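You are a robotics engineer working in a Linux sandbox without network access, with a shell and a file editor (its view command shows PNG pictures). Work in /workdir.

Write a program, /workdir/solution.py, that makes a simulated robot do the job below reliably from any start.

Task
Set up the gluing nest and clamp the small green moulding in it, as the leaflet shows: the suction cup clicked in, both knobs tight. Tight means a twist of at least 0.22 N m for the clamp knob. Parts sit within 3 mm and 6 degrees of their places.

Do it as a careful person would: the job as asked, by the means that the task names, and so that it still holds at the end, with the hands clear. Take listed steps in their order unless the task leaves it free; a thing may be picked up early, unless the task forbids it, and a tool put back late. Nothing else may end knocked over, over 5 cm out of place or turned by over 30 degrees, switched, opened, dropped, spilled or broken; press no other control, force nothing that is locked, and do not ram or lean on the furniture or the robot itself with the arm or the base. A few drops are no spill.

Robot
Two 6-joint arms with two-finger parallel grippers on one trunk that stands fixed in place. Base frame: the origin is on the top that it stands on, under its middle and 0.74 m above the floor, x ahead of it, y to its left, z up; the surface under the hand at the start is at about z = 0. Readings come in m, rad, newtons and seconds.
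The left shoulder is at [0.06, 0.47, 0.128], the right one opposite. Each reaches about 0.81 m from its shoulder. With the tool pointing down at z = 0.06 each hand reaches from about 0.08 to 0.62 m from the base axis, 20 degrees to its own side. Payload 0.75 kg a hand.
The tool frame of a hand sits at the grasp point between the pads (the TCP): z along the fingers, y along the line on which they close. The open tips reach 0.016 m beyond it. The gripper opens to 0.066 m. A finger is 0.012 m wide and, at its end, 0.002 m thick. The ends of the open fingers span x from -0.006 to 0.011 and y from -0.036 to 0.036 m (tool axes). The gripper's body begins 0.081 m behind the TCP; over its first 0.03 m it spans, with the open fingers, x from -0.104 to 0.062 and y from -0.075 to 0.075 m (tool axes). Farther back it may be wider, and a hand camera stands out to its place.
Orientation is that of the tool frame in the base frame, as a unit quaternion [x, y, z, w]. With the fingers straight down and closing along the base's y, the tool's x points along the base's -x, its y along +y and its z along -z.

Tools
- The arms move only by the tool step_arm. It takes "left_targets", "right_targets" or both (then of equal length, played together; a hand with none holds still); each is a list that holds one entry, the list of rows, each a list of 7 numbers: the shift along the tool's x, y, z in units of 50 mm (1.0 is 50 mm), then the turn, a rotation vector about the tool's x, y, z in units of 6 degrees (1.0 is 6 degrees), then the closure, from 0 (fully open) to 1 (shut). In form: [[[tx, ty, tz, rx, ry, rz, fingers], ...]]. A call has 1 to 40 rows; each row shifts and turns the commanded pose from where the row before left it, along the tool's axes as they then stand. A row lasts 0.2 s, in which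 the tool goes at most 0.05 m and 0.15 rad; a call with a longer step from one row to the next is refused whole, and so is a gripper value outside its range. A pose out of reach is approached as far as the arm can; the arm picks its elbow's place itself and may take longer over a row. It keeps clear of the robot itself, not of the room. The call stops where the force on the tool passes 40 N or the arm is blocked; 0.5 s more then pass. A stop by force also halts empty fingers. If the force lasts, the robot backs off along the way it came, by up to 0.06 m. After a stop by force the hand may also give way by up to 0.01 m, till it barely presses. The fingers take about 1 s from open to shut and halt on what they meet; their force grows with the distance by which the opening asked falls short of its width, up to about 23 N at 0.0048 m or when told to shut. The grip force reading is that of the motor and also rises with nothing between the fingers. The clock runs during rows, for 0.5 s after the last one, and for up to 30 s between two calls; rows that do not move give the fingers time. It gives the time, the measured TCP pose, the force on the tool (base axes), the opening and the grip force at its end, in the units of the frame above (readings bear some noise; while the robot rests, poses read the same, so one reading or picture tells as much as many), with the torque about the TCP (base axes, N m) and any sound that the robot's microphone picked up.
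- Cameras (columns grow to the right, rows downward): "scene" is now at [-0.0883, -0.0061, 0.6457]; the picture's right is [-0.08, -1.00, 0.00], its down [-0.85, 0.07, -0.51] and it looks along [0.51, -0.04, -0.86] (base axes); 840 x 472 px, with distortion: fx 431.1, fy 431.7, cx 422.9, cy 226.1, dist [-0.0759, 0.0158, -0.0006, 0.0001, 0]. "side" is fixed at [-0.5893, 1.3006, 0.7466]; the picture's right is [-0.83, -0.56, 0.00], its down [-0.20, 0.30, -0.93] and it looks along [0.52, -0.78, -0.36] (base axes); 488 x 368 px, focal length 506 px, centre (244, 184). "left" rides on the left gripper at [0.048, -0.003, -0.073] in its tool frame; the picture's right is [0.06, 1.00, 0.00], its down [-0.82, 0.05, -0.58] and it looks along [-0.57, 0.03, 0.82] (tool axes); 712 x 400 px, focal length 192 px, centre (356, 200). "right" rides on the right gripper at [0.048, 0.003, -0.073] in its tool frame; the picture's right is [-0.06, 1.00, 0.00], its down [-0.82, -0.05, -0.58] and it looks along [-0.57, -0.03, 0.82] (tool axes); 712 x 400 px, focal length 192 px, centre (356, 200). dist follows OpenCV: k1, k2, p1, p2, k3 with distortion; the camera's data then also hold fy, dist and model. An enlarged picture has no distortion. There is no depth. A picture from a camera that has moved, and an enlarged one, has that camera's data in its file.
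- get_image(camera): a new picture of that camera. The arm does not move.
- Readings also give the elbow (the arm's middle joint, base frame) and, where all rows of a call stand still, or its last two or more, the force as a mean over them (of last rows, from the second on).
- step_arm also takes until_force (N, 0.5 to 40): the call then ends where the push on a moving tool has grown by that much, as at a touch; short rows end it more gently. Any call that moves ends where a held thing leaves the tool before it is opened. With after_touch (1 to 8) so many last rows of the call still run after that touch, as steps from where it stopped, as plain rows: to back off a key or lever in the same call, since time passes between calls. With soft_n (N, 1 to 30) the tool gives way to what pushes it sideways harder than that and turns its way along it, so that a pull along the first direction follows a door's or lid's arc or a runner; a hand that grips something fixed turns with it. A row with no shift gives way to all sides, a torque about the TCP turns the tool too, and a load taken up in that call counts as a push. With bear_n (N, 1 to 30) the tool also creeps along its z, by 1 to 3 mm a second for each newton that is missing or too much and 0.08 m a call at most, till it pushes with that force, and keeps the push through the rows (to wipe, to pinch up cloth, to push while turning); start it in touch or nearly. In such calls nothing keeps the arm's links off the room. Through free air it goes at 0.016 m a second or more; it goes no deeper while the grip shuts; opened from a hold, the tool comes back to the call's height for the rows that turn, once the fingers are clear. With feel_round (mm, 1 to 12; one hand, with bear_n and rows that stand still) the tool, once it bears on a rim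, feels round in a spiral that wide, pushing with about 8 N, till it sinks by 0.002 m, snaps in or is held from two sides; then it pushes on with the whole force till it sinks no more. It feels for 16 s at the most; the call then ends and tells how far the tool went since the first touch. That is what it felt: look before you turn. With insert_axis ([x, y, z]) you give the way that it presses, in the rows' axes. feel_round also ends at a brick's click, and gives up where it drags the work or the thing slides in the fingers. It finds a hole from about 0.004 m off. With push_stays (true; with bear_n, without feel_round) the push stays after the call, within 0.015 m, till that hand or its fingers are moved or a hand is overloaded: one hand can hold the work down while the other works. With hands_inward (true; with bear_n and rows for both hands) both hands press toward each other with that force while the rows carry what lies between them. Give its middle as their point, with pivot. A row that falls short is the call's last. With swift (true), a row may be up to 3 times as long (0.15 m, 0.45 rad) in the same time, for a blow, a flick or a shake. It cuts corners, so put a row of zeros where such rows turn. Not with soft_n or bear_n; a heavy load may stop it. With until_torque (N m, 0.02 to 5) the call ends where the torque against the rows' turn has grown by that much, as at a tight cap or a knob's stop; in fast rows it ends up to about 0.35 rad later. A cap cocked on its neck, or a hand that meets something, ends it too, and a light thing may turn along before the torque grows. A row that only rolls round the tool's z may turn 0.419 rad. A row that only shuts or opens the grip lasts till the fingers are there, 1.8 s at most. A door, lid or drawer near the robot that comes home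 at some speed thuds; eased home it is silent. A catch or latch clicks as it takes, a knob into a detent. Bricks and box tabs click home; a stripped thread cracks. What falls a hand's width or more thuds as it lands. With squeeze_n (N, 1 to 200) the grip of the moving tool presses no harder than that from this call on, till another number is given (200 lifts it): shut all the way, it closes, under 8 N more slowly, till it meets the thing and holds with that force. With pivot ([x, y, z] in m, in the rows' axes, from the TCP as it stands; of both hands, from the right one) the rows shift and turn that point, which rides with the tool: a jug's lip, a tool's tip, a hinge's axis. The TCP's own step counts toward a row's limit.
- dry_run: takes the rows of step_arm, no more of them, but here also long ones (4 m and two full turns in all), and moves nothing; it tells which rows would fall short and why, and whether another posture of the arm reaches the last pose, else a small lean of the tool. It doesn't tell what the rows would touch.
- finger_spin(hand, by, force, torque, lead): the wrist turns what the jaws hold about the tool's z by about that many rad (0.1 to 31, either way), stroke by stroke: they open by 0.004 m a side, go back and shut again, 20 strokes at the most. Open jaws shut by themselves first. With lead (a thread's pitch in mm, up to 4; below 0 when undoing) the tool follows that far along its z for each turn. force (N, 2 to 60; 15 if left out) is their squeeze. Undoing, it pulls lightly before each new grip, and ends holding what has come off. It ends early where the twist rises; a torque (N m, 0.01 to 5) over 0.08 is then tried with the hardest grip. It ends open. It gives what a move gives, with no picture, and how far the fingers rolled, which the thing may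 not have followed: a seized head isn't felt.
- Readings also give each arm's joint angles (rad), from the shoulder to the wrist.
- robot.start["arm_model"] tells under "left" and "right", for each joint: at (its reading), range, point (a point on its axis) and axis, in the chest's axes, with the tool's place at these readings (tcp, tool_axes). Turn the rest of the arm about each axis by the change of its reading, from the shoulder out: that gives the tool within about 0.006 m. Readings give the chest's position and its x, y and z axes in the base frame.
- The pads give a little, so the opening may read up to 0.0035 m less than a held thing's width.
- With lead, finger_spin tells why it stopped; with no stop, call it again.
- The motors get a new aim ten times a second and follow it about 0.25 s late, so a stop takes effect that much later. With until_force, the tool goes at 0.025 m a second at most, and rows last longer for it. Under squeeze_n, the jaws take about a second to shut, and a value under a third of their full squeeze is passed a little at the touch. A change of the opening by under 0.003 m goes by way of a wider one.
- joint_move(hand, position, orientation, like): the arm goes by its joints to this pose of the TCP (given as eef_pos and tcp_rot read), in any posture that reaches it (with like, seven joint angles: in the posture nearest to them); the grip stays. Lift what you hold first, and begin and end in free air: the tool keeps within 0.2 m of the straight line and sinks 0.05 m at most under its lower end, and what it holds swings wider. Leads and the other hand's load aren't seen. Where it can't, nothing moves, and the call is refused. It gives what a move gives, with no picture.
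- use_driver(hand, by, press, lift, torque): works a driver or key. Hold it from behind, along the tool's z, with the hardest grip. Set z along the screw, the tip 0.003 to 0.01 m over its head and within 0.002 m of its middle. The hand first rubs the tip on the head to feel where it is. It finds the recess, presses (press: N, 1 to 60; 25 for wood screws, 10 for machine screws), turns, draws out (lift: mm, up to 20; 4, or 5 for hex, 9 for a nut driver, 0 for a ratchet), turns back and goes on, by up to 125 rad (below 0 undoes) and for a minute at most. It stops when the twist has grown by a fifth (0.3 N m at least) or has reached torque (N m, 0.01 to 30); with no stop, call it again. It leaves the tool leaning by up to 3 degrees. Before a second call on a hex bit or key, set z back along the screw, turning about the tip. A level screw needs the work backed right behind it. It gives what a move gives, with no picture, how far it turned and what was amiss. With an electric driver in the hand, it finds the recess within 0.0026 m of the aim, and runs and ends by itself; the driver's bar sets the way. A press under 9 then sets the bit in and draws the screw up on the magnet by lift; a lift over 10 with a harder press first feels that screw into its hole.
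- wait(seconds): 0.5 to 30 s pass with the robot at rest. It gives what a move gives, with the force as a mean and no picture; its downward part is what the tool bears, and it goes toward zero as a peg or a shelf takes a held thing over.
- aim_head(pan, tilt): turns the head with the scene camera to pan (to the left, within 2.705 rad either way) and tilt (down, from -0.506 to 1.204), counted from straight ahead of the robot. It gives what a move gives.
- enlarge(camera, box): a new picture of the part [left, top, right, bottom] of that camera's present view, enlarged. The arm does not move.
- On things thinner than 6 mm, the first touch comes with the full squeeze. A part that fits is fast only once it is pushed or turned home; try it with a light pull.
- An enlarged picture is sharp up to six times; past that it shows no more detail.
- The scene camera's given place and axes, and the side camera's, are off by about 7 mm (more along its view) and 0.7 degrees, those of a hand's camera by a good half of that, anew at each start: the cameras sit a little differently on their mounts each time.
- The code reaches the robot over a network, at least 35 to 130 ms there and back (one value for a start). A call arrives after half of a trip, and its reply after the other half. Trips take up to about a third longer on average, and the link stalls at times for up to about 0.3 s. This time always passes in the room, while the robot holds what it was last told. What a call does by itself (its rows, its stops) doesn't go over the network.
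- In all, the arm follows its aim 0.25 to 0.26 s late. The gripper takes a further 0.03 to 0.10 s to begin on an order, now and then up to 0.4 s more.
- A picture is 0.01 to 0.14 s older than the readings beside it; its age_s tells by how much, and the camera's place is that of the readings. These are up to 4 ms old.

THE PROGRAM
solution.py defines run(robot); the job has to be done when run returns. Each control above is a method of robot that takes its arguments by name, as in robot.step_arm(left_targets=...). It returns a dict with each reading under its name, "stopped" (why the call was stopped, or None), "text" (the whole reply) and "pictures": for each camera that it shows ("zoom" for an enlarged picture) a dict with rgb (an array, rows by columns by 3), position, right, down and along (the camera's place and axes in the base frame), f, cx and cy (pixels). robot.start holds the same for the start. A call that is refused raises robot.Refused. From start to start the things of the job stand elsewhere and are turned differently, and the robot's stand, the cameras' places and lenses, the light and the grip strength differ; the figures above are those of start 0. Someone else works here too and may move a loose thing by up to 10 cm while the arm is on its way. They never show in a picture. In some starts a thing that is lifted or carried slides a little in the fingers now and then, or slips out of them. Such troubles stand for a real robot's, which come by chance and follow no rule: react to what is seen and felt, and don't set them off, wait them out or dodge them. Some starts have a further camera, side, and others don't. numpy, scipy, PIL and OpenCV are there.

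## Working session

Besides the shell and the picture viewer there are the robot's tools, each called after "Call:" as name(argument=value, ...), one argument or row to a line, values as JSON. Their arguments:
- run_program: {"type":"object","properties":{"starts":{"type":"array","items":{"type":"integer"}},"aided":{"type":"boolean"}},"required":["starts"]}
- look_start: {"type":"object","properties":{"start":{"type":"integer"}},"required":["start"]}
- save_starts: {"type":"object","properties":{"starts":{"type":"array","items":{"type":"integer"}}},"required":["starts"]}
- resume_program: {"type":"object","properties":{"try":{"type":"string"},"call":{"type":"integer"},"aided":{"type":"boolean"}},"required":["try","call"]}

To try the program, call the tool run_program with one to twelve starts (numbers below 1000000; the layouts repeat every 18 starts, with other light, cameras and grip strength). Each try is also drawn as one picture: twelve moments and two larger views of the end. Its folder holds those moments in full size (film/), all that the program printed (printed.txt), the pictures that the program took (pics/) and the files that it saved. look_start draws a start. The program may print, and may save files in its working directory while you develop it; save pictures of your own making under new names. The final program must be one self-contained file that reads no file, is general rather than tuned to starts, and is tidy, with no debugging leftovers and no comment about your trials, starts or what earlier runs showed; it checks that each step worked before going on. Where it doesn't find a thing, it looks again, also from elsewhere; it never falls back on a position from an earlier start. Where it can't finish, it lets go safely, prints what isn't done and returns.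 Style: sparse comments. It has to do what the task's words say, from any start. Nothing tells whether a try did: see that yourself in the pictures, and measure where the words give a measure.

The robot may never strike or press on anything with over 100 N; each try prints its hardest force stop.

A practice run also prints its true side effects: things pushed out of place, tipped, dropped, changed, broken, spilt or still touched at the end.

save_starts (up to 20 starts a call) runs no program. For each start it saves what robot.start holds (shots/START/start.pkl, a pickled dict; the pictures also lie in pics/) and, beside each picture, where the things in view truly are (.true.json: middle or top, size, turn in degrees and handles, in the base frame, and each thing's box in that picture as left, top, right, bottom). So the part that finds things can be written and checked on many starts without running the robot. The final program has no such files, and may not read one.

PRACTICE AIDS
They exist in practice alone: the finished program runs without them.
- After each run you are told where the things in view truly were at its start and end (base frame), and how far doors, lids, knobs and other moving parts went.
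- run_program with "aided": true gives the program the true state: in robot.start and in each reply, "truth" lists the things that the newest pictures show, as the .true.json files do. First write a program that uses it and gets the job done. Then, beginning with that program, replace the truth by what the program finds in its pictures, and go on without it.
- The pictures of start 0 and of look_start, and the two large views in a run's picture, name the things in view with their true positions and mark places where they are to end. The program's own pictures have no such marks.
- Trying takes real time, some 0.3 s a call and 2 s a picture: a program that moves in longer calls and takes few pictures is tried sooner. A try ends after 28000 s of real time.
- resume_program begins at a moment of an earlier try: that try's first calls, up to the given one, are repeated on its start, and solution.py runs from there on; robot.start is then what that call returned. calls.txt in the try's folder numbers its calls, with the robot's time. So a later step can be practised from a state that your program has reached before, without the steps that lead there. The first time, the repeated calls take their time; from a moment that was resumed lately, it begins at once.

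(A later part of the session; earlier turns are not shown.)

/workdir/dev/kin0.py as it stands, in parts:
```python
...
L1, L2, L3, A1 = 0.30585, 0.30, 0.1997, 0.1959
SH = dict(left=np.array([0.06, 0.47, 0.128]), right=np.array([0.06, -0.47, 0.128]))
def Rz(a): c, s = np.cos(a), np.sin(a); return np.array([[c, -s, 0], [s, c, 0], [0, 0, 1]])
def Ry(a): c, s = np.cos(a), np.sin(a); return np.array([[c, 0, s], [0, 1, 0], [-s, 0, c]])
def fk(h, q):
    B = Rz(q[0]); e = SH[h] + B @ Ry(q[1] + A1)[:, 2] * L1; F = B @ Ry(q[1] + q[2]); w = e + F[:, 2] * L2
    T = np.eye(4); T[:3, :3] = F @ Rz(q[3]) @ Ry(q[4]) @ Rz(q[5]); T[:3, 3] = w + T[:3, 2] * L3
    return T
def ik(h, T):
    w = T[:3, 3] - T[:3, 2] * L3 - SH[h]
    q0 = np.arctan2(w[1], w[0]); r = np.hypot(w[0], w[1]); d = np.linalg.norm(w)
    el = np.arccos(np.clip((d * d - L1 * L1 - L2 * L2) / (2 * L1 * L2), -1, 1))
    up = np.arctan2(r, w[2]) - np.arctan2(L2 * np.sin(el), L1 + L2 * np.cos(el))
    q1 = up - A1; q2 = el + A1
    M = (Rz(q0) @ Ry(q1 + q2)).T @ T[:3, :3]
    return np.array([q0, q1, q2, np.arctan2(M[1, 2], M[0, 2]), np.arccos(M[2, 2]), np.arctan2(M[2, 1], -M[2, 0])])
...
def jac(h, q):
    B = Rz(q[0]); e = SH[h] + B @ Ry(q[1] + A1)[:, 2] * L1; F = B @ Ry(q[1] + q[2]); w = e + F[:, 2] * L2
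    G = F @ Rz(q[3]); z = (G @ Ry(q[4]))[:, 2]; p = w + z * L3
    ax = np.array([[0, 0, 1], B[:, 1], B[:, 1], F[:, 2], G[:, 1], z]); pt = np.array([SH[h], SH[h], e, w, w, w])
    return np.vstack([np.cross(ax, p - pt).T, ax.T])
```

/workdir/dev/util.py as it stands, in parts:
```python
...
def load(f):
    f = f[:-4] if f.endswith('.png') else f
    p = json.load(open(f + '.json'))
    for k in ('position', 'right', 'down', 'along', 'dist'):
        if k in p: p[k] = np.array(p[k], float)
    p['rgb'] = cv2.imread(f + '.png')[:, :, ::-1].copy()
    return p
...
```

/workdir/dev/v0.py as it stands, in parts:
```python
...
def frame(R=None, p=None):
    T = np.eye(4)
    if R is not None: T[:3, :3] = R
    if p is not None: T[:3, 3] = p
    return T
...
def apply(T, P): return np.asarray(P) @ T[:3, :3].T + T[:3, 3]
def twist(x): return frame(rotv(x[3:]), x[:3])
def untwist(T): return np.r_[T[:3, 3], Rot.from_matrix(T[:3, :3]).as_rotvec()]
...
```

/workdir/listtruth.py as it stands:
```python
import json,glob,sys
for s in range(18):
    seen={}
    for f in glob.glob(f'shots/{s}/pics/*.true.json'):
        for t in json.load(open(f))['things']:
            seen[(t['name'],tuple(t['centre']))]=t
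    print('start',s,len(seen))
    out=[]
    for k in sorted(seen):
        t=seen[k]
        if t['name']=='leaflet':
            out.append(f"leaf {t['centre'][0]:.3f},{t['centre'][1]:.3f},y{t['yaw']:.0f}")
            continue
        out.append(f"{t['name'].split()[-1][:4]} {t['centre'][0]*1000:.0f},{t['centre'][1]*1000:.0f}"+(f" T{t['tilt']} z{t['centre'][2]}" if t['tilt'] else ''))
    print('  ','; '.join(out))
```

```bash
cd /workdir; cat dev/g2.py dev/g3.py dev/g5.py dev/a6.py dev/e3.py
```

```text
from util import *; from v0 import *
res = pickle.load(open('plate_init.pkl', 'rb'))
f = '../runs/004_start0/pics/007_zoom.png'; v = View(load(f)); T = res[f]
for n, xy, uv in [('stud', (0, 90), (315, 61)), ('guide', (0, 115), (228, 94)), ('dowel', (11, 48), (486, 136)), ('thread', (-4, 90), (327, 133)), ('bottom', (-85, 135), (155, 473))]:
    zs = np.arange(-30, 100, 0.1); P = np.c_[np.tile(xy, (len(zs), 1)), zs] * MM
    d = np.linalg.norm(v.px(apply(T, P)) + 0.5 - uv, axis=1); print(n, zs[d.argmin()].round(1), d.min().round(1))
def build(p):
    s = Shape()
    for sx in (1, -1):
        for sy in (1, -1):
            x, y = p['bx'] * sx, p['by'] * sy
            s.circle(x, y, p['bz'], p['br'], 40).circle(x, y, p['bz'], p['bc'], 30).circle(x, y, p['bcz'], p['bb'], 30)
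            s.bore(x, y, [(p['bb'], -20), (p['bb'], p['bcz']), (p['bc'], 0), (p['bc'], 1)])
            s.circle(p['sx'] * sx, p['sy'] * sy, p['sz'], p['sr'], 30)
            x, y = p['dx'] * sx, p['dy'] * sy
            s.circle(x, y, p['dh'], p['dt'], 16).cone(x, y, p['dr'], 2, p['dr'], 8, 5).rev(x, y, [(p['dr'], 0), (p['dr'], p['dh'] - 1.2), (p['dt'], p['dh'])])
        y = p['ty'] * sx
        s.circle(0, y, p['th'], p['tt'], 20).cone(0, y, p['tr'], 5, p["tr"], 33, 15).cone(0, y, p["tr2"], 40, p["tr2"], 62, 15).rev(0, y, [(p['tr'], 0), (p['tr'], p['th'] - 1.2), (p['tt'], p['th'])])
        y = p['gy'] * sx
        s.circle(0, y, p['gh'], p['gt'], 16).cone(0, y, p['gr'], 5, p["gr"], 44, 20).rev(0, y, [(p['gr'], 0), (p['gr'], p['gh'] - 1.2), (p['gt'], p['gh'])])
        s.line((p['X'] * sx, -130, 0), (p['X'] * sx, 130, 0), 50).line((-80, p['Y'] * sx, 0), (80, p['Y'] * sx, 0), 30)
        s.line((p['t0'], p['tw'] * sx, p['tz']), (p['t1'], 0, p['tz']), 8)
    s.line((p['t0'], p['tw'], p['tz']), (p['t0'], -p['tw'], p['tz']), 10)
    s.line((-p['X'], -130, -p['H']), (-p['X'], -70, -p['H']), 12).line((-p['X'], 130, -p['H']), (-p['X'], 70, -p['H']), 12)
    s.circle(0, 0, p['bz'], p['cr'], 40).circle(0, 0, p['bz'], p['cc'], 30).circle(0, 0, p['bcz'], p['cb'], 30).bore(0, 0, [(p['cb'], -20), (p['cb'], p['bcz']), (p['cc'], 0), (p['cc'], 1)])
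    s.prism([(-p['X'], -p['Y']), (p['X'], -p['Y']), (p['X'], p['Y']), (-p['X'], p['Y'])], -p['H'], -0.1)
    return s
par = dict(bx=42, by=45, bz=0, br=9.3, bc=7.5, bcz=-1.2, bb=6.3, sx=72, sy=122, sz=0, sr=6.3, dx=11, dy=48, dh=12, dt=1.8, dr=3, ty=90, th=72, tt=2.8, tr=3.3, tr2=4, gy=115, gh=53, gt=1.8, gr=2.8, X=85, Y=135, t0=-66, tw=12, t1=-80, tz=0, H=15, cr=8.5, cc=6.6, cb=5.3)
if __name__ == '__main__':
    import sys
    par.update(eval(sys.argv[1]))
    items = []
    for f, T in res.items():
        v = View(load(f)); g = cv2.cvtColor(v.rgb, cv2.COLOR_RGB2GRAY)
        mask = None
        if v.w == 712: mask = cv2.dilate(cv2.morphologyEx((g < 48).astype(np.uint8), cv2.MORPH_OPEN, np.ones((15, 15))), np.ones((15, 15))) > 0
        items.append([v, T, mask])
    free = [k for k in par if k not in ('by',)]
    par = bundle(build, par, free, items, (2.0, 1.5, 1.2, 0.8, 0.8, 0.6, 0.5, 0.5))
    pickle.dump((par, {f: it[1] for f, it in zip(res, items)}), open('plate_fit.pkl', 'wb'))
    sheet([draw(items[i][0], items[i][1], build(par)) for i in (1, 2, 14, 20)], 2, '../pics/a.png')
from util import *; from v0 import *; from base0 import pose
def fingers(p, w):
    s = Shape()
    for sg in (1, -1):
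        y = w / 2 + p['dy']; h = p['hx']
        s.line((-h + 1, sg * y, 16), (h - 1, sg * y, 16), 8)
        a = np.array([h, sg * (y + p['t']), 16]); d = np.array([p['a1'], sg * p['b1'], -1]) 
        s.line(a + d * 1, a + d * 30, 20)
        a = np.array([-h, sg * y, 16]); d = np.array([-p['a2'], sg * p['b2'], -1])
        s.line(a + d * 1, a + d * 45, 20)
    return s
par = dict(dy=-1.5, hx=5.5, t=2, a1=0.2, b1=0.43, a2=0.37, b2=0.135)
from scipy.optimize import least_squares
for run in ('005_start0', '005_start3'):
    L = [e for e in runlog('../runs/' + run) if e.get('what') == 'tips'][:6]
    V = [View(load(e['file'])) for e in L]; Ws = [e['read']['left_width'] * 1000 for e in L]
    T = T0 = inv(V[0].T) @ pose(L[0]['read'], 'left'); print(inv(T0)[:3].round(4))
    T, sc = search(V[0], fingers(par, Ws[0]), T, spread(4, 0.3))
    keys = list(par); p = dict(par)
    for reach in (3, 2, 1.5, 1, 0.7, 0.5, 0.4):
        M = [measure(v, T, fingers(p, w), reach * MM) for v, w in zip(V, Ws)]
        def f(x):
            q = dict(zip(keys, x[6:])); TT = T0 @ twist(x[:6] * [MM, MM, MM, 1, 1, 1])
            r = [((v.px(apply(TT, fingers(q, w).samples(np.zeros(3))[0][m[0]])) - m[2]) * m[1]).sum(1) * m[3] for v, w, m in zip(V, Ws, M)]
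            return np.r_[np.concatenate(r), x[3:6] * 100]
        x0 = np.r_[untwist(inv(T0) @ T) / [MM, MM, MM, 1, 1, 1], [p[k] for k in keys]]
        r = least_squares(f, x0, loss='soft_l1', f_scale=0.5); T = T0 @ twist(r.x[:6] * [MM, MM, MM, 1, 1, 1]); p = dict(zip(keys, r.x[6:]))
    print(r.x[:3], np.degrees(r.x[3:6]), {k: round(float(v), 3) for k, v in p.items()}, np.median(abs(r.fun)))
    sheet([draw(V[i], T, fingers(p, Ws[i])) for i in (1, 5)], 2, '../pics/a.png')
p0 = p
out = []
for s in range(18):
    d = pickle.load(open(f'../shots/{s}/start.pkl', 'rb'))
    for h in ('left', 'right'):
        v = View(d['pictures'][h]); T0 = inv(v.T) @ pose(d, h)
        F = locate([v], fingers(p0, d[h + '_width'] * 1000), T0, spread(4, 0.4))
        x = untwist(inv(T0) @ F.T); out.append(np.r_[x[:3] * 1000, np.degrees(x[3:]), F.share])
out = np.array(out); print(out[:12].round(2)); print(np.median(out, 0), out.std(0))
from util import *; from v0 import *
from g4 import true_cam
import sys
def lathe(prof, rims, sides):
    s = Shape().rev(0, 0, prof)
    for r, z in rims: s.circle(0, 0, z, r, 30)
    for a, b, n in sides: s.cone(0, 0, *a, *b, n)
    return s
def pin(p):
    g = p.get
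    prof = [(g('fr') - 1, 0), (g('fr'), 1.5), (g('fr'), g('c0')), (12, g('c0') + .01), (12, g('c1')), (g('br'), g('c1') + .01), (g('br'), g('sh')), (g('tr'), g('sh') + .01), (g('tr'), g('t0')), (g('tt'), g('H'))]
    return lathe(prof, [(g('f0'), 0), (12, g('c0')), (12, g('c1')), (g('br'), g('c1')), (g('br'), g('sh')), (g('tr'), g('sh')), (g('tt'), g('H'))],
                 [((g('fr'), 2), (g('fr'), g('c0') - .5), 6), ((g('br'), g('c1') + 1), (g('br'), g('sh') - 1), 16), ((g('tr'), g('sh') + .5), (g('tr'), g('t0') - .5), 4), ((g('tr'), g('t0')), (g('tt'), g('H')), 4)])
def cup(p):
    g = p.get
    prof = [(g('f0'), 0), (g('fr'), 2), (g('fr'), g('c0')), (g('br'), g('c0') + .01), (g('br'), g('b1')), (g('mr'), g('m0')), (g('nr'), g('n0')), (14, g('l0')), (14, g('H'))]
    return lathe(prof, [(g('f0'), 0), (g('br'), g('c0')), (g('br'), g('b1')), (g('mr'), g('m0')), (14, g('H'))],
                 [((g('fr'), 3), (g('fr'), g('c0') - .5), 6), ((g('br'), g('c0') + 1), (g('br'), g('b1') - 1), 8), ((g('br'), g('b1')), (g('mr'), g('m0')), 3), ((g('mr'), g('m0')), (g('nr'), g('n0')), 3), ((g('nr'), g('n0')), (14, g('l0')), 5)])
def spacer(p):
    g = p.get
    return lathe([(10, 0), (10, g('H'))], [(g('er'), g('H')), (10, g('z0')), (g('ch'), g('H')), (g('bo'), g('H') - g('cd'))], [((10, 2), (10, 33), 20)]).bore(0, 0, [(g('bo'), -1), (g('bo'), g('H') - g('cd')), (g('ch'), g('H')), (g('ch'), 40)])
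def washer(p):
    g = p.get
    return lathe([(12, 0), (12, g('H'))], [(g('er'), g('H')), (12, g('z0')), (g('ch'), g('H')), (g('bo'), g('H') - g('cd'))], [((12, 1), (12, 4), 2)]).bore(0, 0, [(g('bo'), -1), (g('bo'), g('H') - g('cd')), (g('ch'), g('H')), (g('ch'), 40)])
def outline(s, poly, z, cut=1.5, n=None):
    for i, a in enumerate(poly):
        a, b = np.array(a, float), np.array(poly[(i + 1) % len(poly)], float); d = (b - a) / np.linalg.norm(b - a) * cut
        s.line((*(a + d), z), (*(b - d), z), n[i])
def block(p):
    g = p.get; poly = [(-20, -g('w')), (20, -g('w')), (20, g('w')), (-20, g('w'))]
    s = Shape().prism(poly, 0, g('H')); outline(s, poly, g('H'), 2, [16, 6] * 2); outline(s, poly, 0, 2, [16, 6] * 2)
    for x, y in poly: s.cone(x - np.sign(x) * g('rc'), y - np.sign(y) * g('rc'), g('rc'), 2, g('rc'), 30, 10)
    for x in (-g('hx'), g('hx')):
        s.circle(x, 0, g('H'), g('ch'), 20).circle(x, 0, g('H') - g('cd'), g('bo'), 16).bore(x, 0, [(g('bo'), -1), (g('bo'), g('H') - g('cd')), (g('ch'), g('H')), (g('ch'), 40)])
    return s
def strap(p):
    g = p.get; poly = [(g('x0'), -g('w')), (g('xs'), -g('w')), (g('x1'), -g('nw')), (g('x1'), g('nw')), (g('xs'), g('w')), (g('x0'), g('w'))]
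    s = Shape().prism(poly, 0, g('H')); n = [20, 10, 3, 10, 20, 8]; outline(s, poly, g('H'), 2, n); outline(s, poly, 0, 2, n)
    for x, a, b in ((0, g('ch'), g('bo')), (-25, g('ch2'), g('bo2'))):
        s.circle(x, 0, g('H'), a, 20).circle(x, 0, g('H') - g('cd'), b, 16).bore(x, 0, [(b, -1), (b, g('H') - g('cd')), (a, g('H')), (a, 40)])
    return s
def mould(p):
    g = p.get; X, Y = g('X'), g('Y'); poly = [(-X, -Y), (X, -Y), (X, g('ty')), (g('tx'), g('ty')), (g('tx'), Y), (-X, Y)]
    s = Shape().prism([(-X, -Y), (X, -Y), (X, Y), (-X, Y)], 0, g('H')).prism([(X - 1, g('ty')), (g('tx'), g('ty')), (g('tx'), Y), (X - 1, Y)], 0, g('H'))
    n = [30, 25, 8, 5, 35, 30]; outline(s, poly, g('H'), 5, n); outline(s, poly, 0, 5, n)
    for x, y in ((-42, 45), (-42, -45), (42, -45)):
        s.circle(x, y, g('H'), g('ch'), 24).circle(x, y, 0, g('bo'), 24).bore(x, y, [(g('bo'), -1), (g('bo'), 0), (g('ch'), g('H')), (g('ch'), 40)])
    s.rev(0, 0, [(g('r0'), 1), (g('r1'), g('BH'))]).circle(0, 0, g('BH'), g('rt'), 30).circle(0, 0, g('BH'), g('ri'), 24).cone(0, 0, g('r0'), g('H') + 1, g('r1'), g('BH') - 2, 10).circle(0, 0, g('H'), g('r0'), 30)
    return s
def knob(p):
    g = p.get; s = Shape().rev(0, 0, [(g('r0'), g('z0')), (g('r0'), g('H'))])
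    s.circle(0, 0, g('H'), g('bo'), 24)
    for k in range(12):
        R = rotv([0, 0, k * np.pi / 6])
        for z in (g('H'), g('z0')):
            for sg in (1, -1):
                s.line(R @ [g('r0'), sg * g('ww'), z], R @ [18, sg * g('wt'), z], 2)
    return s
PARTS = {
 'pin': (pin, dict(f0=4.5, fr=6, c0=13.8, c1=16.8, br=7.1, sh=47, tr=4.1, t0=52.8, tt=1.2, H=57), 28),
 'cup': (cup, dict(f0=3.5, fr=5, c0=12, br=8, b1=25, mr=11, m0=29, nr=8.5, n0=33, l0=42, H=43), 22),
 'spacer': (spacer, dict(H=35, er=9.7, z0=0.3, ch=5.8, bo=4.4, cd=1.4), 18),
 'washer': (washer, dict(H=5, er=11.6, z0=0.3, ch=5.8, bo=4.4, cd=1.4), 2.5),
 'block': (block, dict(w=8, H=32, rc=2, hx=11, ch=4.6, bo=3.35, cd=1.2), 16),
 'strap': (strap, dict(x0=-35, x1=42, xs=19, w=11, nw=4.5, H=12, ch=5.6, bo=4.4, ch2=4.6, bo2=3.4, cd=1.2), 6),
 'moulding': (mould, dict(X=55, Y=60, tx=85, ty=37, H=3, ch=5.3, bo=5.3, r0=9.5, r1=9, rt=8.3, ri=5, BH=21), 11),
 'knob': (knob, dict(r0=16.2, z0=7, H=23, bo=4.2, ww=3.3, wt=1.1), 12)}
if __name__ == '__main__':
    ims = []; out = {}
    data = [true_cam(r) + (r,) for r in ('005_start0', '005_start3')]
    for name, (build, par, zc) in PARTS.items():
        if len(sys.argv) > 1 and name not in sys.argv[1:]: continue
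        items = []; sh = build(par)
        for L, F, C, run in data:
            for e in L:
                t = e.get('what')
                if not isinstance(t, dict) or name not in t['name'] or e['name'] != 'enlarge': continue
                v = View(load(e['file'])); best = None
                for yaw in (np.arange(0, 360, 15) if t['tilt'] else [0, 10, 20] if name == 'knob' else [0, 90, 180, 270] if name in ('block', 'strap', 'moulding') else [0]):
                    R = rotv([0, 0, np.radians(t['yaw'] + yaw)]) @ rotv([np.radians(t['tilt']), 0, 0])
                    ctr = np.array({'strap': [3.5, 0, zc], 'moulding': [15, 0, zc]}.get(name, [0, 0, zc])) * MM
                    T = inv(v.T) @ frame(R, t['centre']) @ frame(p=-ctr)
                    cov = spread(10, [2.5, 2.5, 5 if name in ('block', 'strap', 'moulding', 'knob') else 0.1])
                    T1, sc = search(v, sh, T, cov)
                    if best is None or sc > best[0]: best = sc, T1, T, cov
                G = refine([v], sh, best[1], best[3], best[2]); print(name, e['kw']['camera'], round(best[0], 2), round(G.share, 2), end=' | ')
                mask = None
                if name != 'washer' and v.w == 712:
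                    g = v.rgb.max(2); mask = cv2.dilate(cv2.morphologyEx((g < 45).astype(np.uint8), cv2.MORPH_OPEN, np.ones((25, 25))), np.ones((15, 15))) > 0
                if best[0] > 0.1: items.append([v, G.T, mask])
        print()
        par = bundle(build, par, list(par), items, (2.0, 1.5, 1.2, 0.8, 0.8, 0.6, 0.5, 0.5), hold=np.array([1e3, 1e3, 1e3, 1e2, 1e2, 1e2]))
        out[name] = par
        for v, T, m in items[:2] + items[6:10] if name in ('pin', 'cup') else (items[:1] + items[-2:]):
            c = v.px(apply(T, [0, 0, zc * MM])); r = int((75 if name == 'moulding' else 45 if name == 'strap' else 33) * MM * v.f / T[2, 3])
            im = draw(v, T, build(par), scale=2); ims.append(cv2.resize(cv2.getRectSubPix(im, (4 * r, 4 * r), tuple(2 * c)), (400, 400), interpolation=cv2.INTER_AREA))
    sheet(ims[2:6] + ims[-3:], 4, '../pics/a.png')
from util import *; from kin0 import *; from base0 import pose; from v0 import *
import g2
pp, _ = pickle.load(open('plate_fit.pkl', 'rb')); pp['H'] = 16
PL = g2.build(pp); out = {}
for run in sorted(glob.glob('../runs/006_*')):
    L = runlog(run)
    for e in L:
        w = e.get('what')
        if w and w[0] == 'scene':
            c = w[1]; v = View(load(e['file'])); F = locate([v], PL, inv(v.T) @ frame(p=c), spread(10, 0.7)); print(run, c, F.share, untwist(inv(frame(p=c)) @ v.T @ F.T))
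        if w and w[0] in ('cal', 'back'):
            h = w[1]; v = View(load(e['file']))
            g = v.rgb.max(2); mask = cv2.dilate(cv2.morphologyEx((g < 70).astype(np.uint8), cv2.MORPH_OPEN, np.ones((15, 15))), np.ones((9, 9))) > 0
            hide = lambda Q: mask[tuple(v.px(Q).round().astype(int).T[::-1])]
            F = max((locate([v], PL, inv(v.T) @ frame(p=c), spread(12, 2.5), hide) for i in range(2)), key=lambda F: F.share)
            if F.share > 0.6 and F.count > 150: out.setdefault((run, h), []).append((w[0], pose(e['read'], h), v.T, F.T, F.cov, c))
            else: print('fail', e['file'], round(F.share, 2), F.count)
pickle.dump(out, open('cal.pkl', 'wb'))
def run(robot):
    b = Bot(robot); rng = np.random.default_rng(1)
    tr = robot.start['truth']
    b.go('left', down([0.25, 0.5, 0.25])); b.go('right', down([0.25, -0.5, 0.25]))
    b.call('aim_head', pan=0.0, tilt=1.05)
    p = b.call('get_image', camera='scene')['pictures']['scene']
    w = [t['centre'] for t in tr if 'washer' in t['name']]
    c = np.mean(w, 0) + [-0.13, 0.22, 0]; c[2] = 0.016
    q = proj(p, c); b.call('enlarge', camera='scene', box=[int(q[0] - 120), int(q[1] - 68), int(q[0] + 120), int(q[1] + 68)]); LOG[-1]['what'] = ('scene', c)
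    D = np.array([3, 20, 10, 8, 5, 4]) * 1e-3
    def path(h, qs, **kw):
        rows = []
        for q in qs:
            T = fk(h, q); rows += rows_to(b.cmd[h], T, b.g[h], 0.049, 0.149); b.cmd[h] = T
        return b.call('step_arm', **{h + '_targets': [rows]}, **kw)
    for h, sg in (('left', 1), ('right', -1)):
        n = 0
        b.go(h, down(c + [-0.03, 0.15 * sg, 0.2]))
        while n < 12:
            X = c + [rng.uniform(-0.12, 0.03), sg * rng.uniform(-0.1, 0.2), rng.uniform(0.11, 0.17)]
            T = down(X, -sg * rng.uniform(-0.5, 2.5), rng.choice([0, 0, 0.5, -0.5]))
            q = ik(h, T)
            if np.linalg.norm(X - T[:3, 2] * L3 - SH[h]) > 0.585 or q[4] < 0.5 or q[4] > 2.1 or abs(q[5]) > 2.8: continue
            b.go(h, T, still=3); b.call('get_image', camera=h); LOG[-1]['what'] = ('cal', h); n += 1
        X = c + [-0.03, 0.07 * sg, 0.1]
        b.go(h, down(X + [0, 0, 0.03]))
        for m, pat in enumerate(([0, 0], [1, 1, -1, -1, 0.5, 0], [2, -2, 1.6, -1.6, 1.2, -1.2, 0.6, 0], [1.5, 1.5, -1.2, -1.2, 0.9, 0.9, -0.6, -0.6, 0], [3, -3, 2.5, -2, 1.5, -1, 0.5, 0])):
            for k in range(6):
                q = ik(h, down(X + rng.uniform(-0.008, 0.008, 3)))
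                path(h, [q + a * D * [1, 1, -1, 1, -1, 1] for a in pat]); LOG[-1]['what'] = ('dither', h, m)
                if m in (0, 2) and k < 4: b.call('get_image', camera=h); LOG[-1]['what'] = ('back', h)
        X = c + [-0.065, 0.07 * sg, 0.05]
        b.go(h, down(X), g=0.95, still=5)
        b.go(h, down(X - [0, 0, 0.06]), dl=0.003, until_force=5); LOG[-1]['what'] = ('touch', h)
        b.call('wait', seconds=0.5); LOG[-1]['what'] = ('touch', h)
        b.cmd[h] = pose(b.r, h)
        for dz in [0, -1, -1, -1, -1, -1, -1, -1, 1, 1, 1, 1, 1, 1, 1, 1, 1, 1]:
            T = b.cmd[h].copy(); T[2, 3] += dz * 0.004
            b.go(h, T, still=3); LOG[-1]['what'] = ('push', h)
        b.go(h, down(X + [0, 0, 0.1]), g=0); LOG[-1]['what'] = ('push', h)
        b.go(h, down([0.25, 0.5 * sg, 0.25]))
    b.dump()
```

```bash
cd /workdir; ls start0/pics runs/003_start3/pics runs/006_start0 runs/005_start0/pics | head -150; python3 listtruth.py | head -50; cat shots/0/pics/000_scene.true.json | head -c 1500
```

```text
runs/003_start3/pics:
000_left.json
000_left.png
000_right.json
000_right.png
000_scene.json
000_scene.png
000_side.json
000_side.png
003_scene.json
003_scene.png
004_zoom.json
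004_zoom.png
005_zoom.json
005_zoom.png
006_zoom.json
006_zoom.png
007_zoom.json
007_zoom.png
008_zoom.json
008_zoom.png
009_zoom.json
009_zoom.png
010_zoom.json
010_zoom.png
012_scene.json
012_scene.png
013_zoom.json
013_zoom.png
014_zoom.json
014_zoom.png
015_zoom.json
015_zoom.png
016_zoom.json
016_zoom.png
017_zoom.json
017_zoom.png
018_zoom.json
018_zoom.png
019_zoom.json
019_zoom.png
020_zoom.json
020_zoom.png
021_zoom.json
021_zoom.png
022_zoom.json
022_zoom.png
023_zoom.json
023_zoom.png
024_zoom.json
024_zoom.png
025_zoom.json
025_zoom.png
026_zoom.json
026_zoom.png
027_zoom.json
027_zoom.png
028_zoom.json
028_zoom.png

runs/005_start0/pics:
000_left.json
000_left.png
000_right.json
000_right.png
000_scene.json
000_scene.png
000_side.json
000_side.png
005_scene.json
005_scene.png
006_zoom.json
006_zoom.png
007_zoom.json
007_zoom.png
008_zoom.json
008_zoom.png
009_zoom.json
009_zoom.png
010_zoom.json
010_zoom.png
011_zoom.json
011_zoom.png
012_zoom.json
012_zoom.png
013_zoom.json
013_zoom.png
014_zoom.json
014_zoom.png
015_zoom.json
015_zoom.png
016_zoom.json
016_zoom.png
019_right.json
019_right.png
020_zoom.json
020_zoom.png
023_right.json
023_right.png
024_zoom.json
024_zoom.png
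026_right.json
026_right.png
027_zoom.json
027_zoom.png
032_left.json
032_left.png
033_zoom.json
033_zoom.png
036_left.json
036_left.png
037_zoom.json
037_zoom.png
039_left.json
039_left.png
040_zoom.json
040_zoom.png
045_left.json
045_left.png
046_zoom.json
046_zoom.png
049_left.json
049_left.png
050_zoom.json
050_zoom.png
052_left.json
052_left.png
053_zoom.json
053_zoom.png
058_left.json
058_left.png
059_zoom.json
059_zoom.png
062_left.json
062_left.png
063_zoom.json
063_zoom.png
065_left.json
065_left.png
066_zoom.json
066_zoom.png
071_right.json
071_right.png
072_zoom.json
072_zoom.png
075_right.json
075_right.png
076_zoom.json
076_zoom.png
078_right.json
start 0 16
   spac 96,-73; spac 195,-338; knob 294,-546; knob 462,-312; stra 351,-239; stra 624,-392; wash 428,-245; wash 428,-195; leaf 0.573,0.013,y-90; pin 337,169; pin 497,311; pin 626,258; bloc 406,-97; bloc 442,-444; moul 302,339; cup 217,211
start 1 16
   spac 300,-283; spac 457,-179; knob 290,-498; knob 464,-122; stra 125,-212; stra 417,-438; wash 478,-295; wash 478,-245; leaf 0.626,-0.046,y-90; pin 457,8; pin 462,-47; pin 494,62 T99 z0.01; bloc 545,-447; bloc 660,-346; moul 168,138; cup 551,400
start 2 16
   spac 103,-240; spac 340,-339; knob 133,-301; knob 236,-422; stra 24,-225; stra 330,49; wash 328,-245; wash 328,-195; leaf 0.471,-0.026,y-88; pin 88,87; pin 267,176; pin 485,244; bloc 39,-142; bloc 212,-223; moul 101,288; cup 127,146
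start 3 16
   spac 61,-312; spac 562,-308; knob 202,-344; knob 373,-180; stra 256,-488; stra 439,-406; wash 378,-295; wash 378,-245; leaf 0.525,-0.050,y-88; pin 282,131 T99 z0.01; pin 366,-105; pin 374,12; bloc 112,-323; bloc 223,-267; moul 137,227; cup 219,102 T81 z0.01
start 4 16
   spac 126,-353; spac 238,-172; knob 314,-344; knob 421,-329; stra 305,-242; stra 339,-446; wash 428,-245; wash 428,-195; leaf 0.573,0.003,y-92; pin 336,205; pin 422,408; pin 534,319; bloc 525,-258; bloc 589,-364; moul 100,199; cup 425,55
start 5 16
   spac 203,-439; spac 456,-325; knob 208,-182; knob 274,-237; stra 327,-169; stra 370,-337; wash 428,-245; wash 428,-195; leaf 0.564,0.044,y-90; pin 420,19; pin 506,381; pin 511,319; bloc 101,-274; bloc 223,-337; moul 272,239; cup 411,83
start 6 16
   spac 386,-467; spac 422,-417; knob 263,-348; knob 341,-400; stra 179,-308; stra 180,-229; wash 370,-271; wash 386,-227; leaf 0.527,-0.042,y-91; pin 246,414; pin 380,56; pin 409,336; bloc 199,-547; bloc 315,-267; moul 159,248; cup 433,206 T81 z0.01
start 7 16
   spac 177,-214; spac 307,-166; knob 155,-344; knob 248,-349; stra 393,-282; stra 677,-167; wash 478,-195; wash 478,-145; leaf 0.619,0.162,y-91; pin 392,406; pin 400,481 T99 z0.01; pin 478,13; bloc 182,-16; bloc 487,-286; moul 249,305; cup 387,471
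start 8 16
   spac 381,-56; spac 384,-428; knob 330,-443; knob 526,-378; stra 213,-526; stra 368,-169; wash 378,-295; wash 378,-245; leaf 0.523,-0.040,y-90; pin 372,402 T99 z0.01; pin 375,75; pin 441,208; bloc 351,-352; bloc 450,-281; moul 193,215; cup 380,0
start 9 16
   spac 284,-377; spac 286,-306; knob 388,-134; knob 509,-341; stra 148,-53; stra 159,-272; wash 478,-195; wash 478,-145; leaf 0.618,0.049,y-89; pin 407,231; pin 571,415 T99 z0.01; pin 615,306; bloc 355,-364; bloc 464,21; moul 274,341; cup 112,111
start 10 16
   spac 223,-212; spac 385,-471; knob 101,-321; knob 103,-224; stra 305,-286; stra 360,-30; wash 378,-245; wash 384,-179 T32 z0.02; leaf 0.525,-0.041,y-92; pin 355,58; pin 450,220; pin 464,366; bloc 204,-350; bloc 354,-380; moul 208,285; cup 335,-102
start 11 16
   spac 246,-402; spac 253,-124; knob 96,-19; knob 415,-366; stra 385,-3; stra 507,-240; wash 378,-195; wash 378,-145; leaf 0.528,0.042,y-89; pin 112,142; pin 315,247 T99 z0.01; pin 372,114; bloc 181,-367; bloc 342,-378; moul 252,440; cup 431,294 T81 z0.01
start 12 16
   spac 455,-181; spac 566,-308; knob 340,-290; knob 486,-487; stra 108,-235; stra 207,-482; wash 478,-295; wash 478,-245; leaf 0.631,-0.046,y-89; pin 337,383; pin 487,70; pin 614,226; bloc 269,-385; bloc 307,-467; moul 250,226; cup 299,334
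start 13 16
   spac 294,-217; spac 351,-485; knob 329,-163; knob 508,-306; stra 240,-387; stra 539,-422; wash 428,-245; wash 428,-195; leaf 0.569,0.003,y-91; pin 345,175; pin 483,430; pin 501,296; bloc 203,-169; bloc 332,-397; moul 194,254; cup 384,-67
start 14 16
   spac 284,-400; spac 487,-412; knob 136,-297; knob 193,10; stra 239,-154; stra 386,-230; wash 478,-195; wash 478,-145; leaf 0.619,0.060,y-88; pin 383,333 T99 z0.01; pin 401,265; pin 466,151 T99 z0.01; bloc 364,-133; bloc 467,-23; moul 236,340; cup 465,112
start 15 16
   spac 38,-114; spac 181,-315; knob 244,-252; knob 501,-376; stra 248,-422; stra 346,-132; wash 378,-295; wash 378,-245; leaf 0.528,-0.089,y-90; pin 276,235; pin 434,165; pin 509,277; bloc 96,-16; bloc 320,-368; moul 159,217; cup 316,367
start 16 16
   spac 223,-377; spac 237,-301; knob 476,-340; knob 532,-474; stra 316,-422; stra 491,-285; wash 378,-295; wash 378,-245; leaf 0.530,0.001,y-91; pin 173,144 T93 z0.011; pin 245,357; pin 395,374; bloc 52,-80; bloc 162,-271; moul 197,222; cup 428,279 T81 z0.01
start 17 16
   spac 303,-207; spac 357,-249; knob 458,-444; knob 595,-434; stra 213,-453; stra 265,-334; wash 478,-295; wash 478,-245; leaf 0.617,-0.050,y-90; pin 324,150; pin 365,182; pin 438,5; bloc 279,-487; bloc 331,-406; moul 288,340; cup 460,-67
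{"time_s": 0.0, "things": [{"name": "nest pin", "centre": [0.626, 0.258, 0.028], "size": [0.024, 0.024, 0.057], "yaw": 131.0, "tilt": 0, "foot_top_z": [0.0, 0.057], "box": [259, 77, 269, 100]}, {"name": "nest pin", "centre": [0.497, 0.311, 0.028], "size": [0.024, 0.024, 0.057], "yaw": -48.0, "tilt": 0, "foot_top_z": [0.0, 0.057], "box": [223, 125, 240, 148]}, {"name": "nest pin", "centre": [0.337, 0.169, 0.028], "size": [0.024, 0.024, 0.057], "yaw": 140.0, "tilt": 0, "foot_top_z": [0.0, 0.057], "box": [291, 191, 307, 212]}, {"name": "small green moulding", "centre": [0.302, 0.339, 0.011], "size": [0.12, 0.14, 0.021], "yaw": -105.0, "tilt": 0, "foot_top_z": [0.0, 0.021], "box": [154, 194, 244, 274]}, {"name": "rest block", "centre": [0.406, -0.097, 0.016], "size": [0.016, 0.04, 0.032], "yaw": -31.0, "tilt": 0, "foot_top_z": [0.0, 0.032], "box": [435, 154, 458, 178]}, {"name": "brass spacer", "centre": [0.096, -0.073, 0.018], "size": [0.02, 0.02, 0.035], "yaw": 148.0, "tilt": 0, "foot_top_z": [0.0, 0.035], "box": [444, 320, 458, 340]}, {"name": "clamp strap", "centre": [0.624, -0.392, 0.006], "size": [0.077, 0.022, 0.012], "yaw": -112.0, "tilt": 0, "foot_top_z": [0.0, 0.012], "box": [550, 76, 587, 93]}, {"name": "clamp washer", "centre": [0.428, -0.195, 0.027], "size": [0.024, 0.024, 0.005], "yaw": -90.0, "tilt": 0, "foot_top_z": [0.024, 0.029], "box": [490, 145, 503, 156]}, {"name": "rest block", "centre": [0.442, -0.444, 0.016], "size": [0.016, 0.04, 0.032], "yaw": 127.0, "ti
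```

View /workdir/start0/pics/000_scene.png

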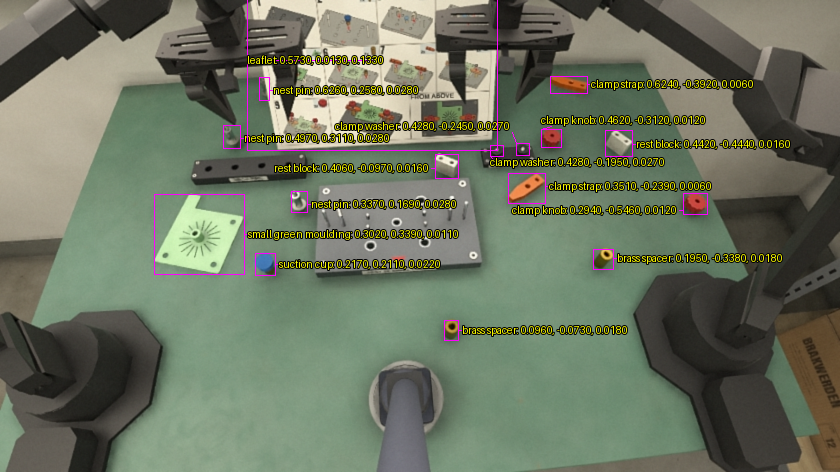

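```bash
cd /workdir/dev; cat > a7.py <<'EOF'
from util import *; from kin0 import *; from v0 import *
from scipy.optimize import least_squares
D = pickle.load(open('cal.pkl','rb'))
def chain(h, q):
    B = Rz(q[0]); e = SH[h] + B @ Ry(q[1] + A1)[:, 2] * L1; F = B @ Ry(q[1] + q[2]); w = e + F[:, 2] * L2
    return e, w
def grav(h, q):
    # unit gravity torques: tool mass at wrist+0.1 z, forearm mass mid, upper mid
    J = jac(h, q); T = fk(h, q); e, w = chain(h, q); z = T[:3,2]
    g = np.array([0,0,-1.])
    ax = J[3:].T; pt = np.array([SH[h], SH[h], e, w, w, w])
    def tq(p, n): 
        t = np.array([np.cross(p - pt[i], g) @ ax[i] for i in range(6)]); t[n:] = 0; return t
    return tq(w + z*0.08, 6)*1.0 + tq((e+w)/2, 3)*0.7 + tq((e+SH[h])/2, 2)*0.6
for (run, h), L in D.items():
    for model in ('base6', 'joints', 'joints+sag', 'joints+base', 'all'):
        def pred(x, rec):
            tag, Tr, Tc, Tp, cov, c = rec
            q = ik(h, Tr); X = inv(Tr) @ Tc
            qq = q.copy(); B = np.eye(4)
            if model != 'base6': qq = qq + x[12:18]
            if model in ('joints+sag', 'all'): qq = qq + x[18:24] * grav(h, q)
            if model in ('base6', 'joints+base', 'all'): pass
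            T = fk(h, qq) @ X @ twist(x[6:12])
            return T
        def res(x, show=False):
            r = []; rr = []
            for rec in L:
                tag, Tr, Tc, Tp, cov, c = rec
                P = frame(p=c) @ twist(x[:6])
                e = untwist(inv(Tp) @ inv(pred(x, rec)) @ P)
                # error expressed at TCP
                A = pred(x, rec) @ Tp @ inv(P); p = Tr[:3,3]
                ee = np.r_[(apply(A, p) - p) * 1000, np.degrees(untwist(A)[3:])]
                rr.append(ee); r.append(ee * [1,1,1,3,3,3])
            if show: return np.array(rr)
            pri = np.r_[x[:3]/0.02, x[3:6]/ (0.1 if model in ('base6','joints+base','all') else np.array([.001,.001,.03])), x[6:9]/0.004, x[9:12]/0.005, x[12:18]/0.05, x[18:24]/0.3]
            return np.r_[np.concatenate(r), pri]
        s = least_squares(res, np.zeros(24), loss='soft_l1', x_scale=0.01)
        R = res(s.x, True)
        print(run[-7:], h, model.ljust(12), len(L), 'sd', R.std(0).round(2), 'plate', (s.x[:6]*[1e3,1e3,1e3,57,57,57]).round(1), 'q', np.degrees(s.x[12:18]).round(1), 'sag', s.x[18:24].round(3) if 'sag' in model or model=='all' else '')
EOF
time python3 a7.py
```

```text
_start0 left base6        19 sd [1.2  0.9  2.23 0.12 0.23 0.29] plate [-6.2  6.5  5.6  1.4 -0.6 -0.9] q [0. 0. 0. 0. 0. 0.] sag 
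_start0 left joints       19 sd [0.26 0.21 0.42 0.05 0.06 0.03] plate [-4.6 -0.3  3.3 -0.   0.   0. ] q [ 0.6  0.2  0.  -1.5 -1.3 -0.4] sag 
_start0 left joints+sag   19 sd [0.24 0.21 0.33 0.05 0.06 0.03] plate [-4.5 -0.1  3.6 -0.   0.   0.1] q [ 0.6  0.  -1.2 -1.4 -1.2 -0.4] sag [ 0.     0.004  0.054 -0.035  0.013  0.   ]
_start0 left joints+base  19 sd [0.22 0.12 0.19 0.04 0.06 0.03] plate [-4.9  0.2  2.4 -0.1  0.4  0.3] q [ 0.7  0.3  0.1 -1.8 -1.3 -0.3] sag 
_start0 left all          19 sd [0.2  0.14 0.18 0.04 0.06 0.03] plate [-4.8  0.3  3.4 -0.1  0.3  0.3] q [ 0.7  0.1  0.  -1.7 -1.2 -0.4] sag [-0.     0.003  0.004 -0.02   0.011  0.   ]
_start0 right base6        20 sd [0.6  1.28 1.8  0.31 0.18 0.23] plate [-10.8  -3.1   3.4   0.1   1.6  -0.6] q [0. 0. 0. 0. 0. 0.] sag 
_start0 right joints       20 sd [0.14 0.18 0.22 0.05 0.05 0.01] plate [-4.4 -1.5  3.4 -0.  -0.  -0.3] q [ 0.3  0.1 -0.1 -1.6 -0.8  3.1] sag 
_start0 right joints+sag   20 sd [0.13 0.17 0.23 0.05 0.04 0.02] plate [-4.3 -1.8  2.9 -0.  -0.  -0.3] q [ 0.3 -0.  -0.4 -1.6 -0.8  3.1] sag [-0.     0.001  0.017  0.047 -0.009  0.   ]
_start0 right joints+base  20 sd [0.11 0.12 0.1  0.03 0.03 0.02] plate [-1.4 -2.4  6.2  0.1 -0.4 -0.4] q [ 0.1 -0.2 -0.1 -1.8 -0.7  3.1] sag 
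_start0 right all          20 sd [0.1  0.12 0.09 0.03 0.03 0.02] plate [-1.5 -2.7  4.5  0.  -0.3 -0.4] q [ 0.1 -0.1 -0.2 -1.8 -0.8  3.1] sag [-0.     0.     0.005  0.034 -0.002  0.   ]
_start1 left base6        20 sd [0.41 0.31 0.63 0.12 0.08 0.07] plate [-11.4  -0.3   4.5  -0.4   0.5   0.1] q [0. 0. 0. 0. 0. 0.] sag 
_start1 left joints       20 sd [0.26 0.15 0.23 0.04 0.07 0.03] plate [-7.   1.7  4.1 -0.   0.   0.4] q [ 0.1  0.2 -0.2  0.7  0.1 -1.9] sag 
_start1 left joints+sag   20 sd [0.26 0.15 0.22 0.04 0.07 0.03] plate [-7.1  1.8  4.2 -0.   0.   0.3] q [ 0.1  0.  -0.4  0.7  0.1 -1.9] sag [ 0.     0.002  0.012  0.01  -0.01   0.   ]
_start1 left joints+base  20 sd [0.25 0.15 0.21 0.04 0.06 0.03] plate [-4.5  2.5  6.8 -0.3 -0.1  0.6] q [ 0.4 -0.1 -0.2  0.7  0.1 -1.9] sag 
_start1 left all          20 sd [0.25 0.15 0.21 0.04 0.07 0.03] plate [-4.6  2.5  7.  -0.3 -0.1  0.6] q [ 0.4 -0.1 -0.3  0.7  0.1 -1.9] sag [ 0.     0.001  0.005 -0.009 -0.009  0.   ]
_start1 right base6        18 sd [1.43 1.1  5.56 0.69 0.61 0.48] plate [-18.7   7.4   3.7   2.9   1.9  -0.2] q [0. 0. 0. 0. 0. 0.] sag 
_start1 right joints       18 sd [0.25 0.28 0.39 0.05 0.09 0.04] plate [-11.3  -5.6   4.   -0.   -0.   -0.4] q [ 0.7 -0.   0.1 -3.5  1.1  2.4] sag 
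_start1 right joints+sag   18 sd [0.25 0.26 0.38 0.06 0.08 0.05] plate [-11.   -5.4   2.9  -0.   -0.   -0.4] q [ 0.7  0.1 -0.6 -3.5  1.1  2.4] sag [ 0.    -0.002  0.03   0.032  0.003  0.   ]
_start1 right joints+base  18 sd [0.23 0.24 0.21 0.07 0.05 0.02] plate [-5.7 -7.8  8.8  0.3 -0.6 -0.9] q [ 0.1 -0.5  0.  -3.7  1.2  2.4] sag 
_start1 right all          18 sd [0.2  0.24 0.18 0.07 0.06 0.03] plate [-5.3 -7.2  9.1  0.4 -0.6 -0.9] q [ 0.1 -0.4 -0.8 -3.7  1.1  2.4] sag [-0.    -0.002  0.03  -0.022  0.006  0.   ]
_start9 left base6        20 sd [1.41 1.31 2.84 0.56 0.32 0.39] plate [-1.4 -3.  -2.4  1.1 -2.9  0.2] q [0. 0. 0. 0. 0. 0.] sag 
_start9 left joints       20 sd [0.35 0.35 0.43 0.09 0.1  0.07] plate [-13.2  -2.1   5.    0.   -0.1   0.4] q [ 1.  -0.6  0.3 -3.1  1.3  5.8] sag 
_start9 left joints+sag   20 sd [0.33 0.25 0.35 0.09 0.1  0.07] plate [-13.2  -2.5   5.    0.   -0.    0.4] q [ 1.  -0.4  1.8 -3.1  1.3  5.8] sag [ 0.    -0.005 -0.069  0.013 -0.055  0.   ]
_start9 left joints+base  20 sd [0.24 0.2  0.26 0.07 0.08 0.04] plate [-9.1  0.1  2.8  0.5 -0.3  0.7] q [ 1.3 -0.3  0.1 -2.6  1.3  5.8] sag 
_start9 left all          20 sd [0.23 0.19 0.24 0.07 0.08 0.04] plate [-9.1  0.2  2.   0.5 -0.3  0.7] q [ 1.3 -0.2 -0.2 -2.7  1.3  5.8] sag [-0.    -0.002  0.013  0.019 -0.035  0.   ]
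_start9 right base6        20 sd [0.71 1.32 2.36 0.34 0.11 0.26] plate [-13.2  -3.9   5.5   0.7   2.5  -0.7] q [0. 0. 0. 0. 0. 0.] sag 
_start9 right joints       20 sd [0.17 0.12 0.15 0.03 0.06 0.03] plate [-2.9 -3.9  4.   0.   0.  -0.2] q [ 0.4  0.3 -0.2 -2.5 -0.9  1.9] sag 
_start9 right joints+sag   20 sd [0.17 0.11 0.14 0.03 0.05 0.02] plate [-3.2 -4.2  4.2  0.   0.  -0.2] q [ 0.4  0.1 -0.4 -2.5 -0.9  1.9] sag [ 0.     0.003  0.012  0.012 -0.007  0.   ]
_start9 right joints+base  20 sd [0.17 0.11 0.12 0.04 0.05 0.02] plate [-1.6 -4.4  5.1  0.2  0.1 -0.4] q [ 0.2  0.2 -0.2 -2.4 -0.9  1.9] sag 
_start9 right all          20 sd [0.17 0.11 0.1  0.04 0.05 0.02] plate [-1.8 -4.7  5.   0.1  0.1 -0.4] q [ 0.3  0.  -0.4 -2.4 -0.9  1.9] sag [ 0.     0.002  0.009  0.004 -0.009  0.   ]
real	1m53.889s
user	1m53.923s
sys	0m0.072s
```

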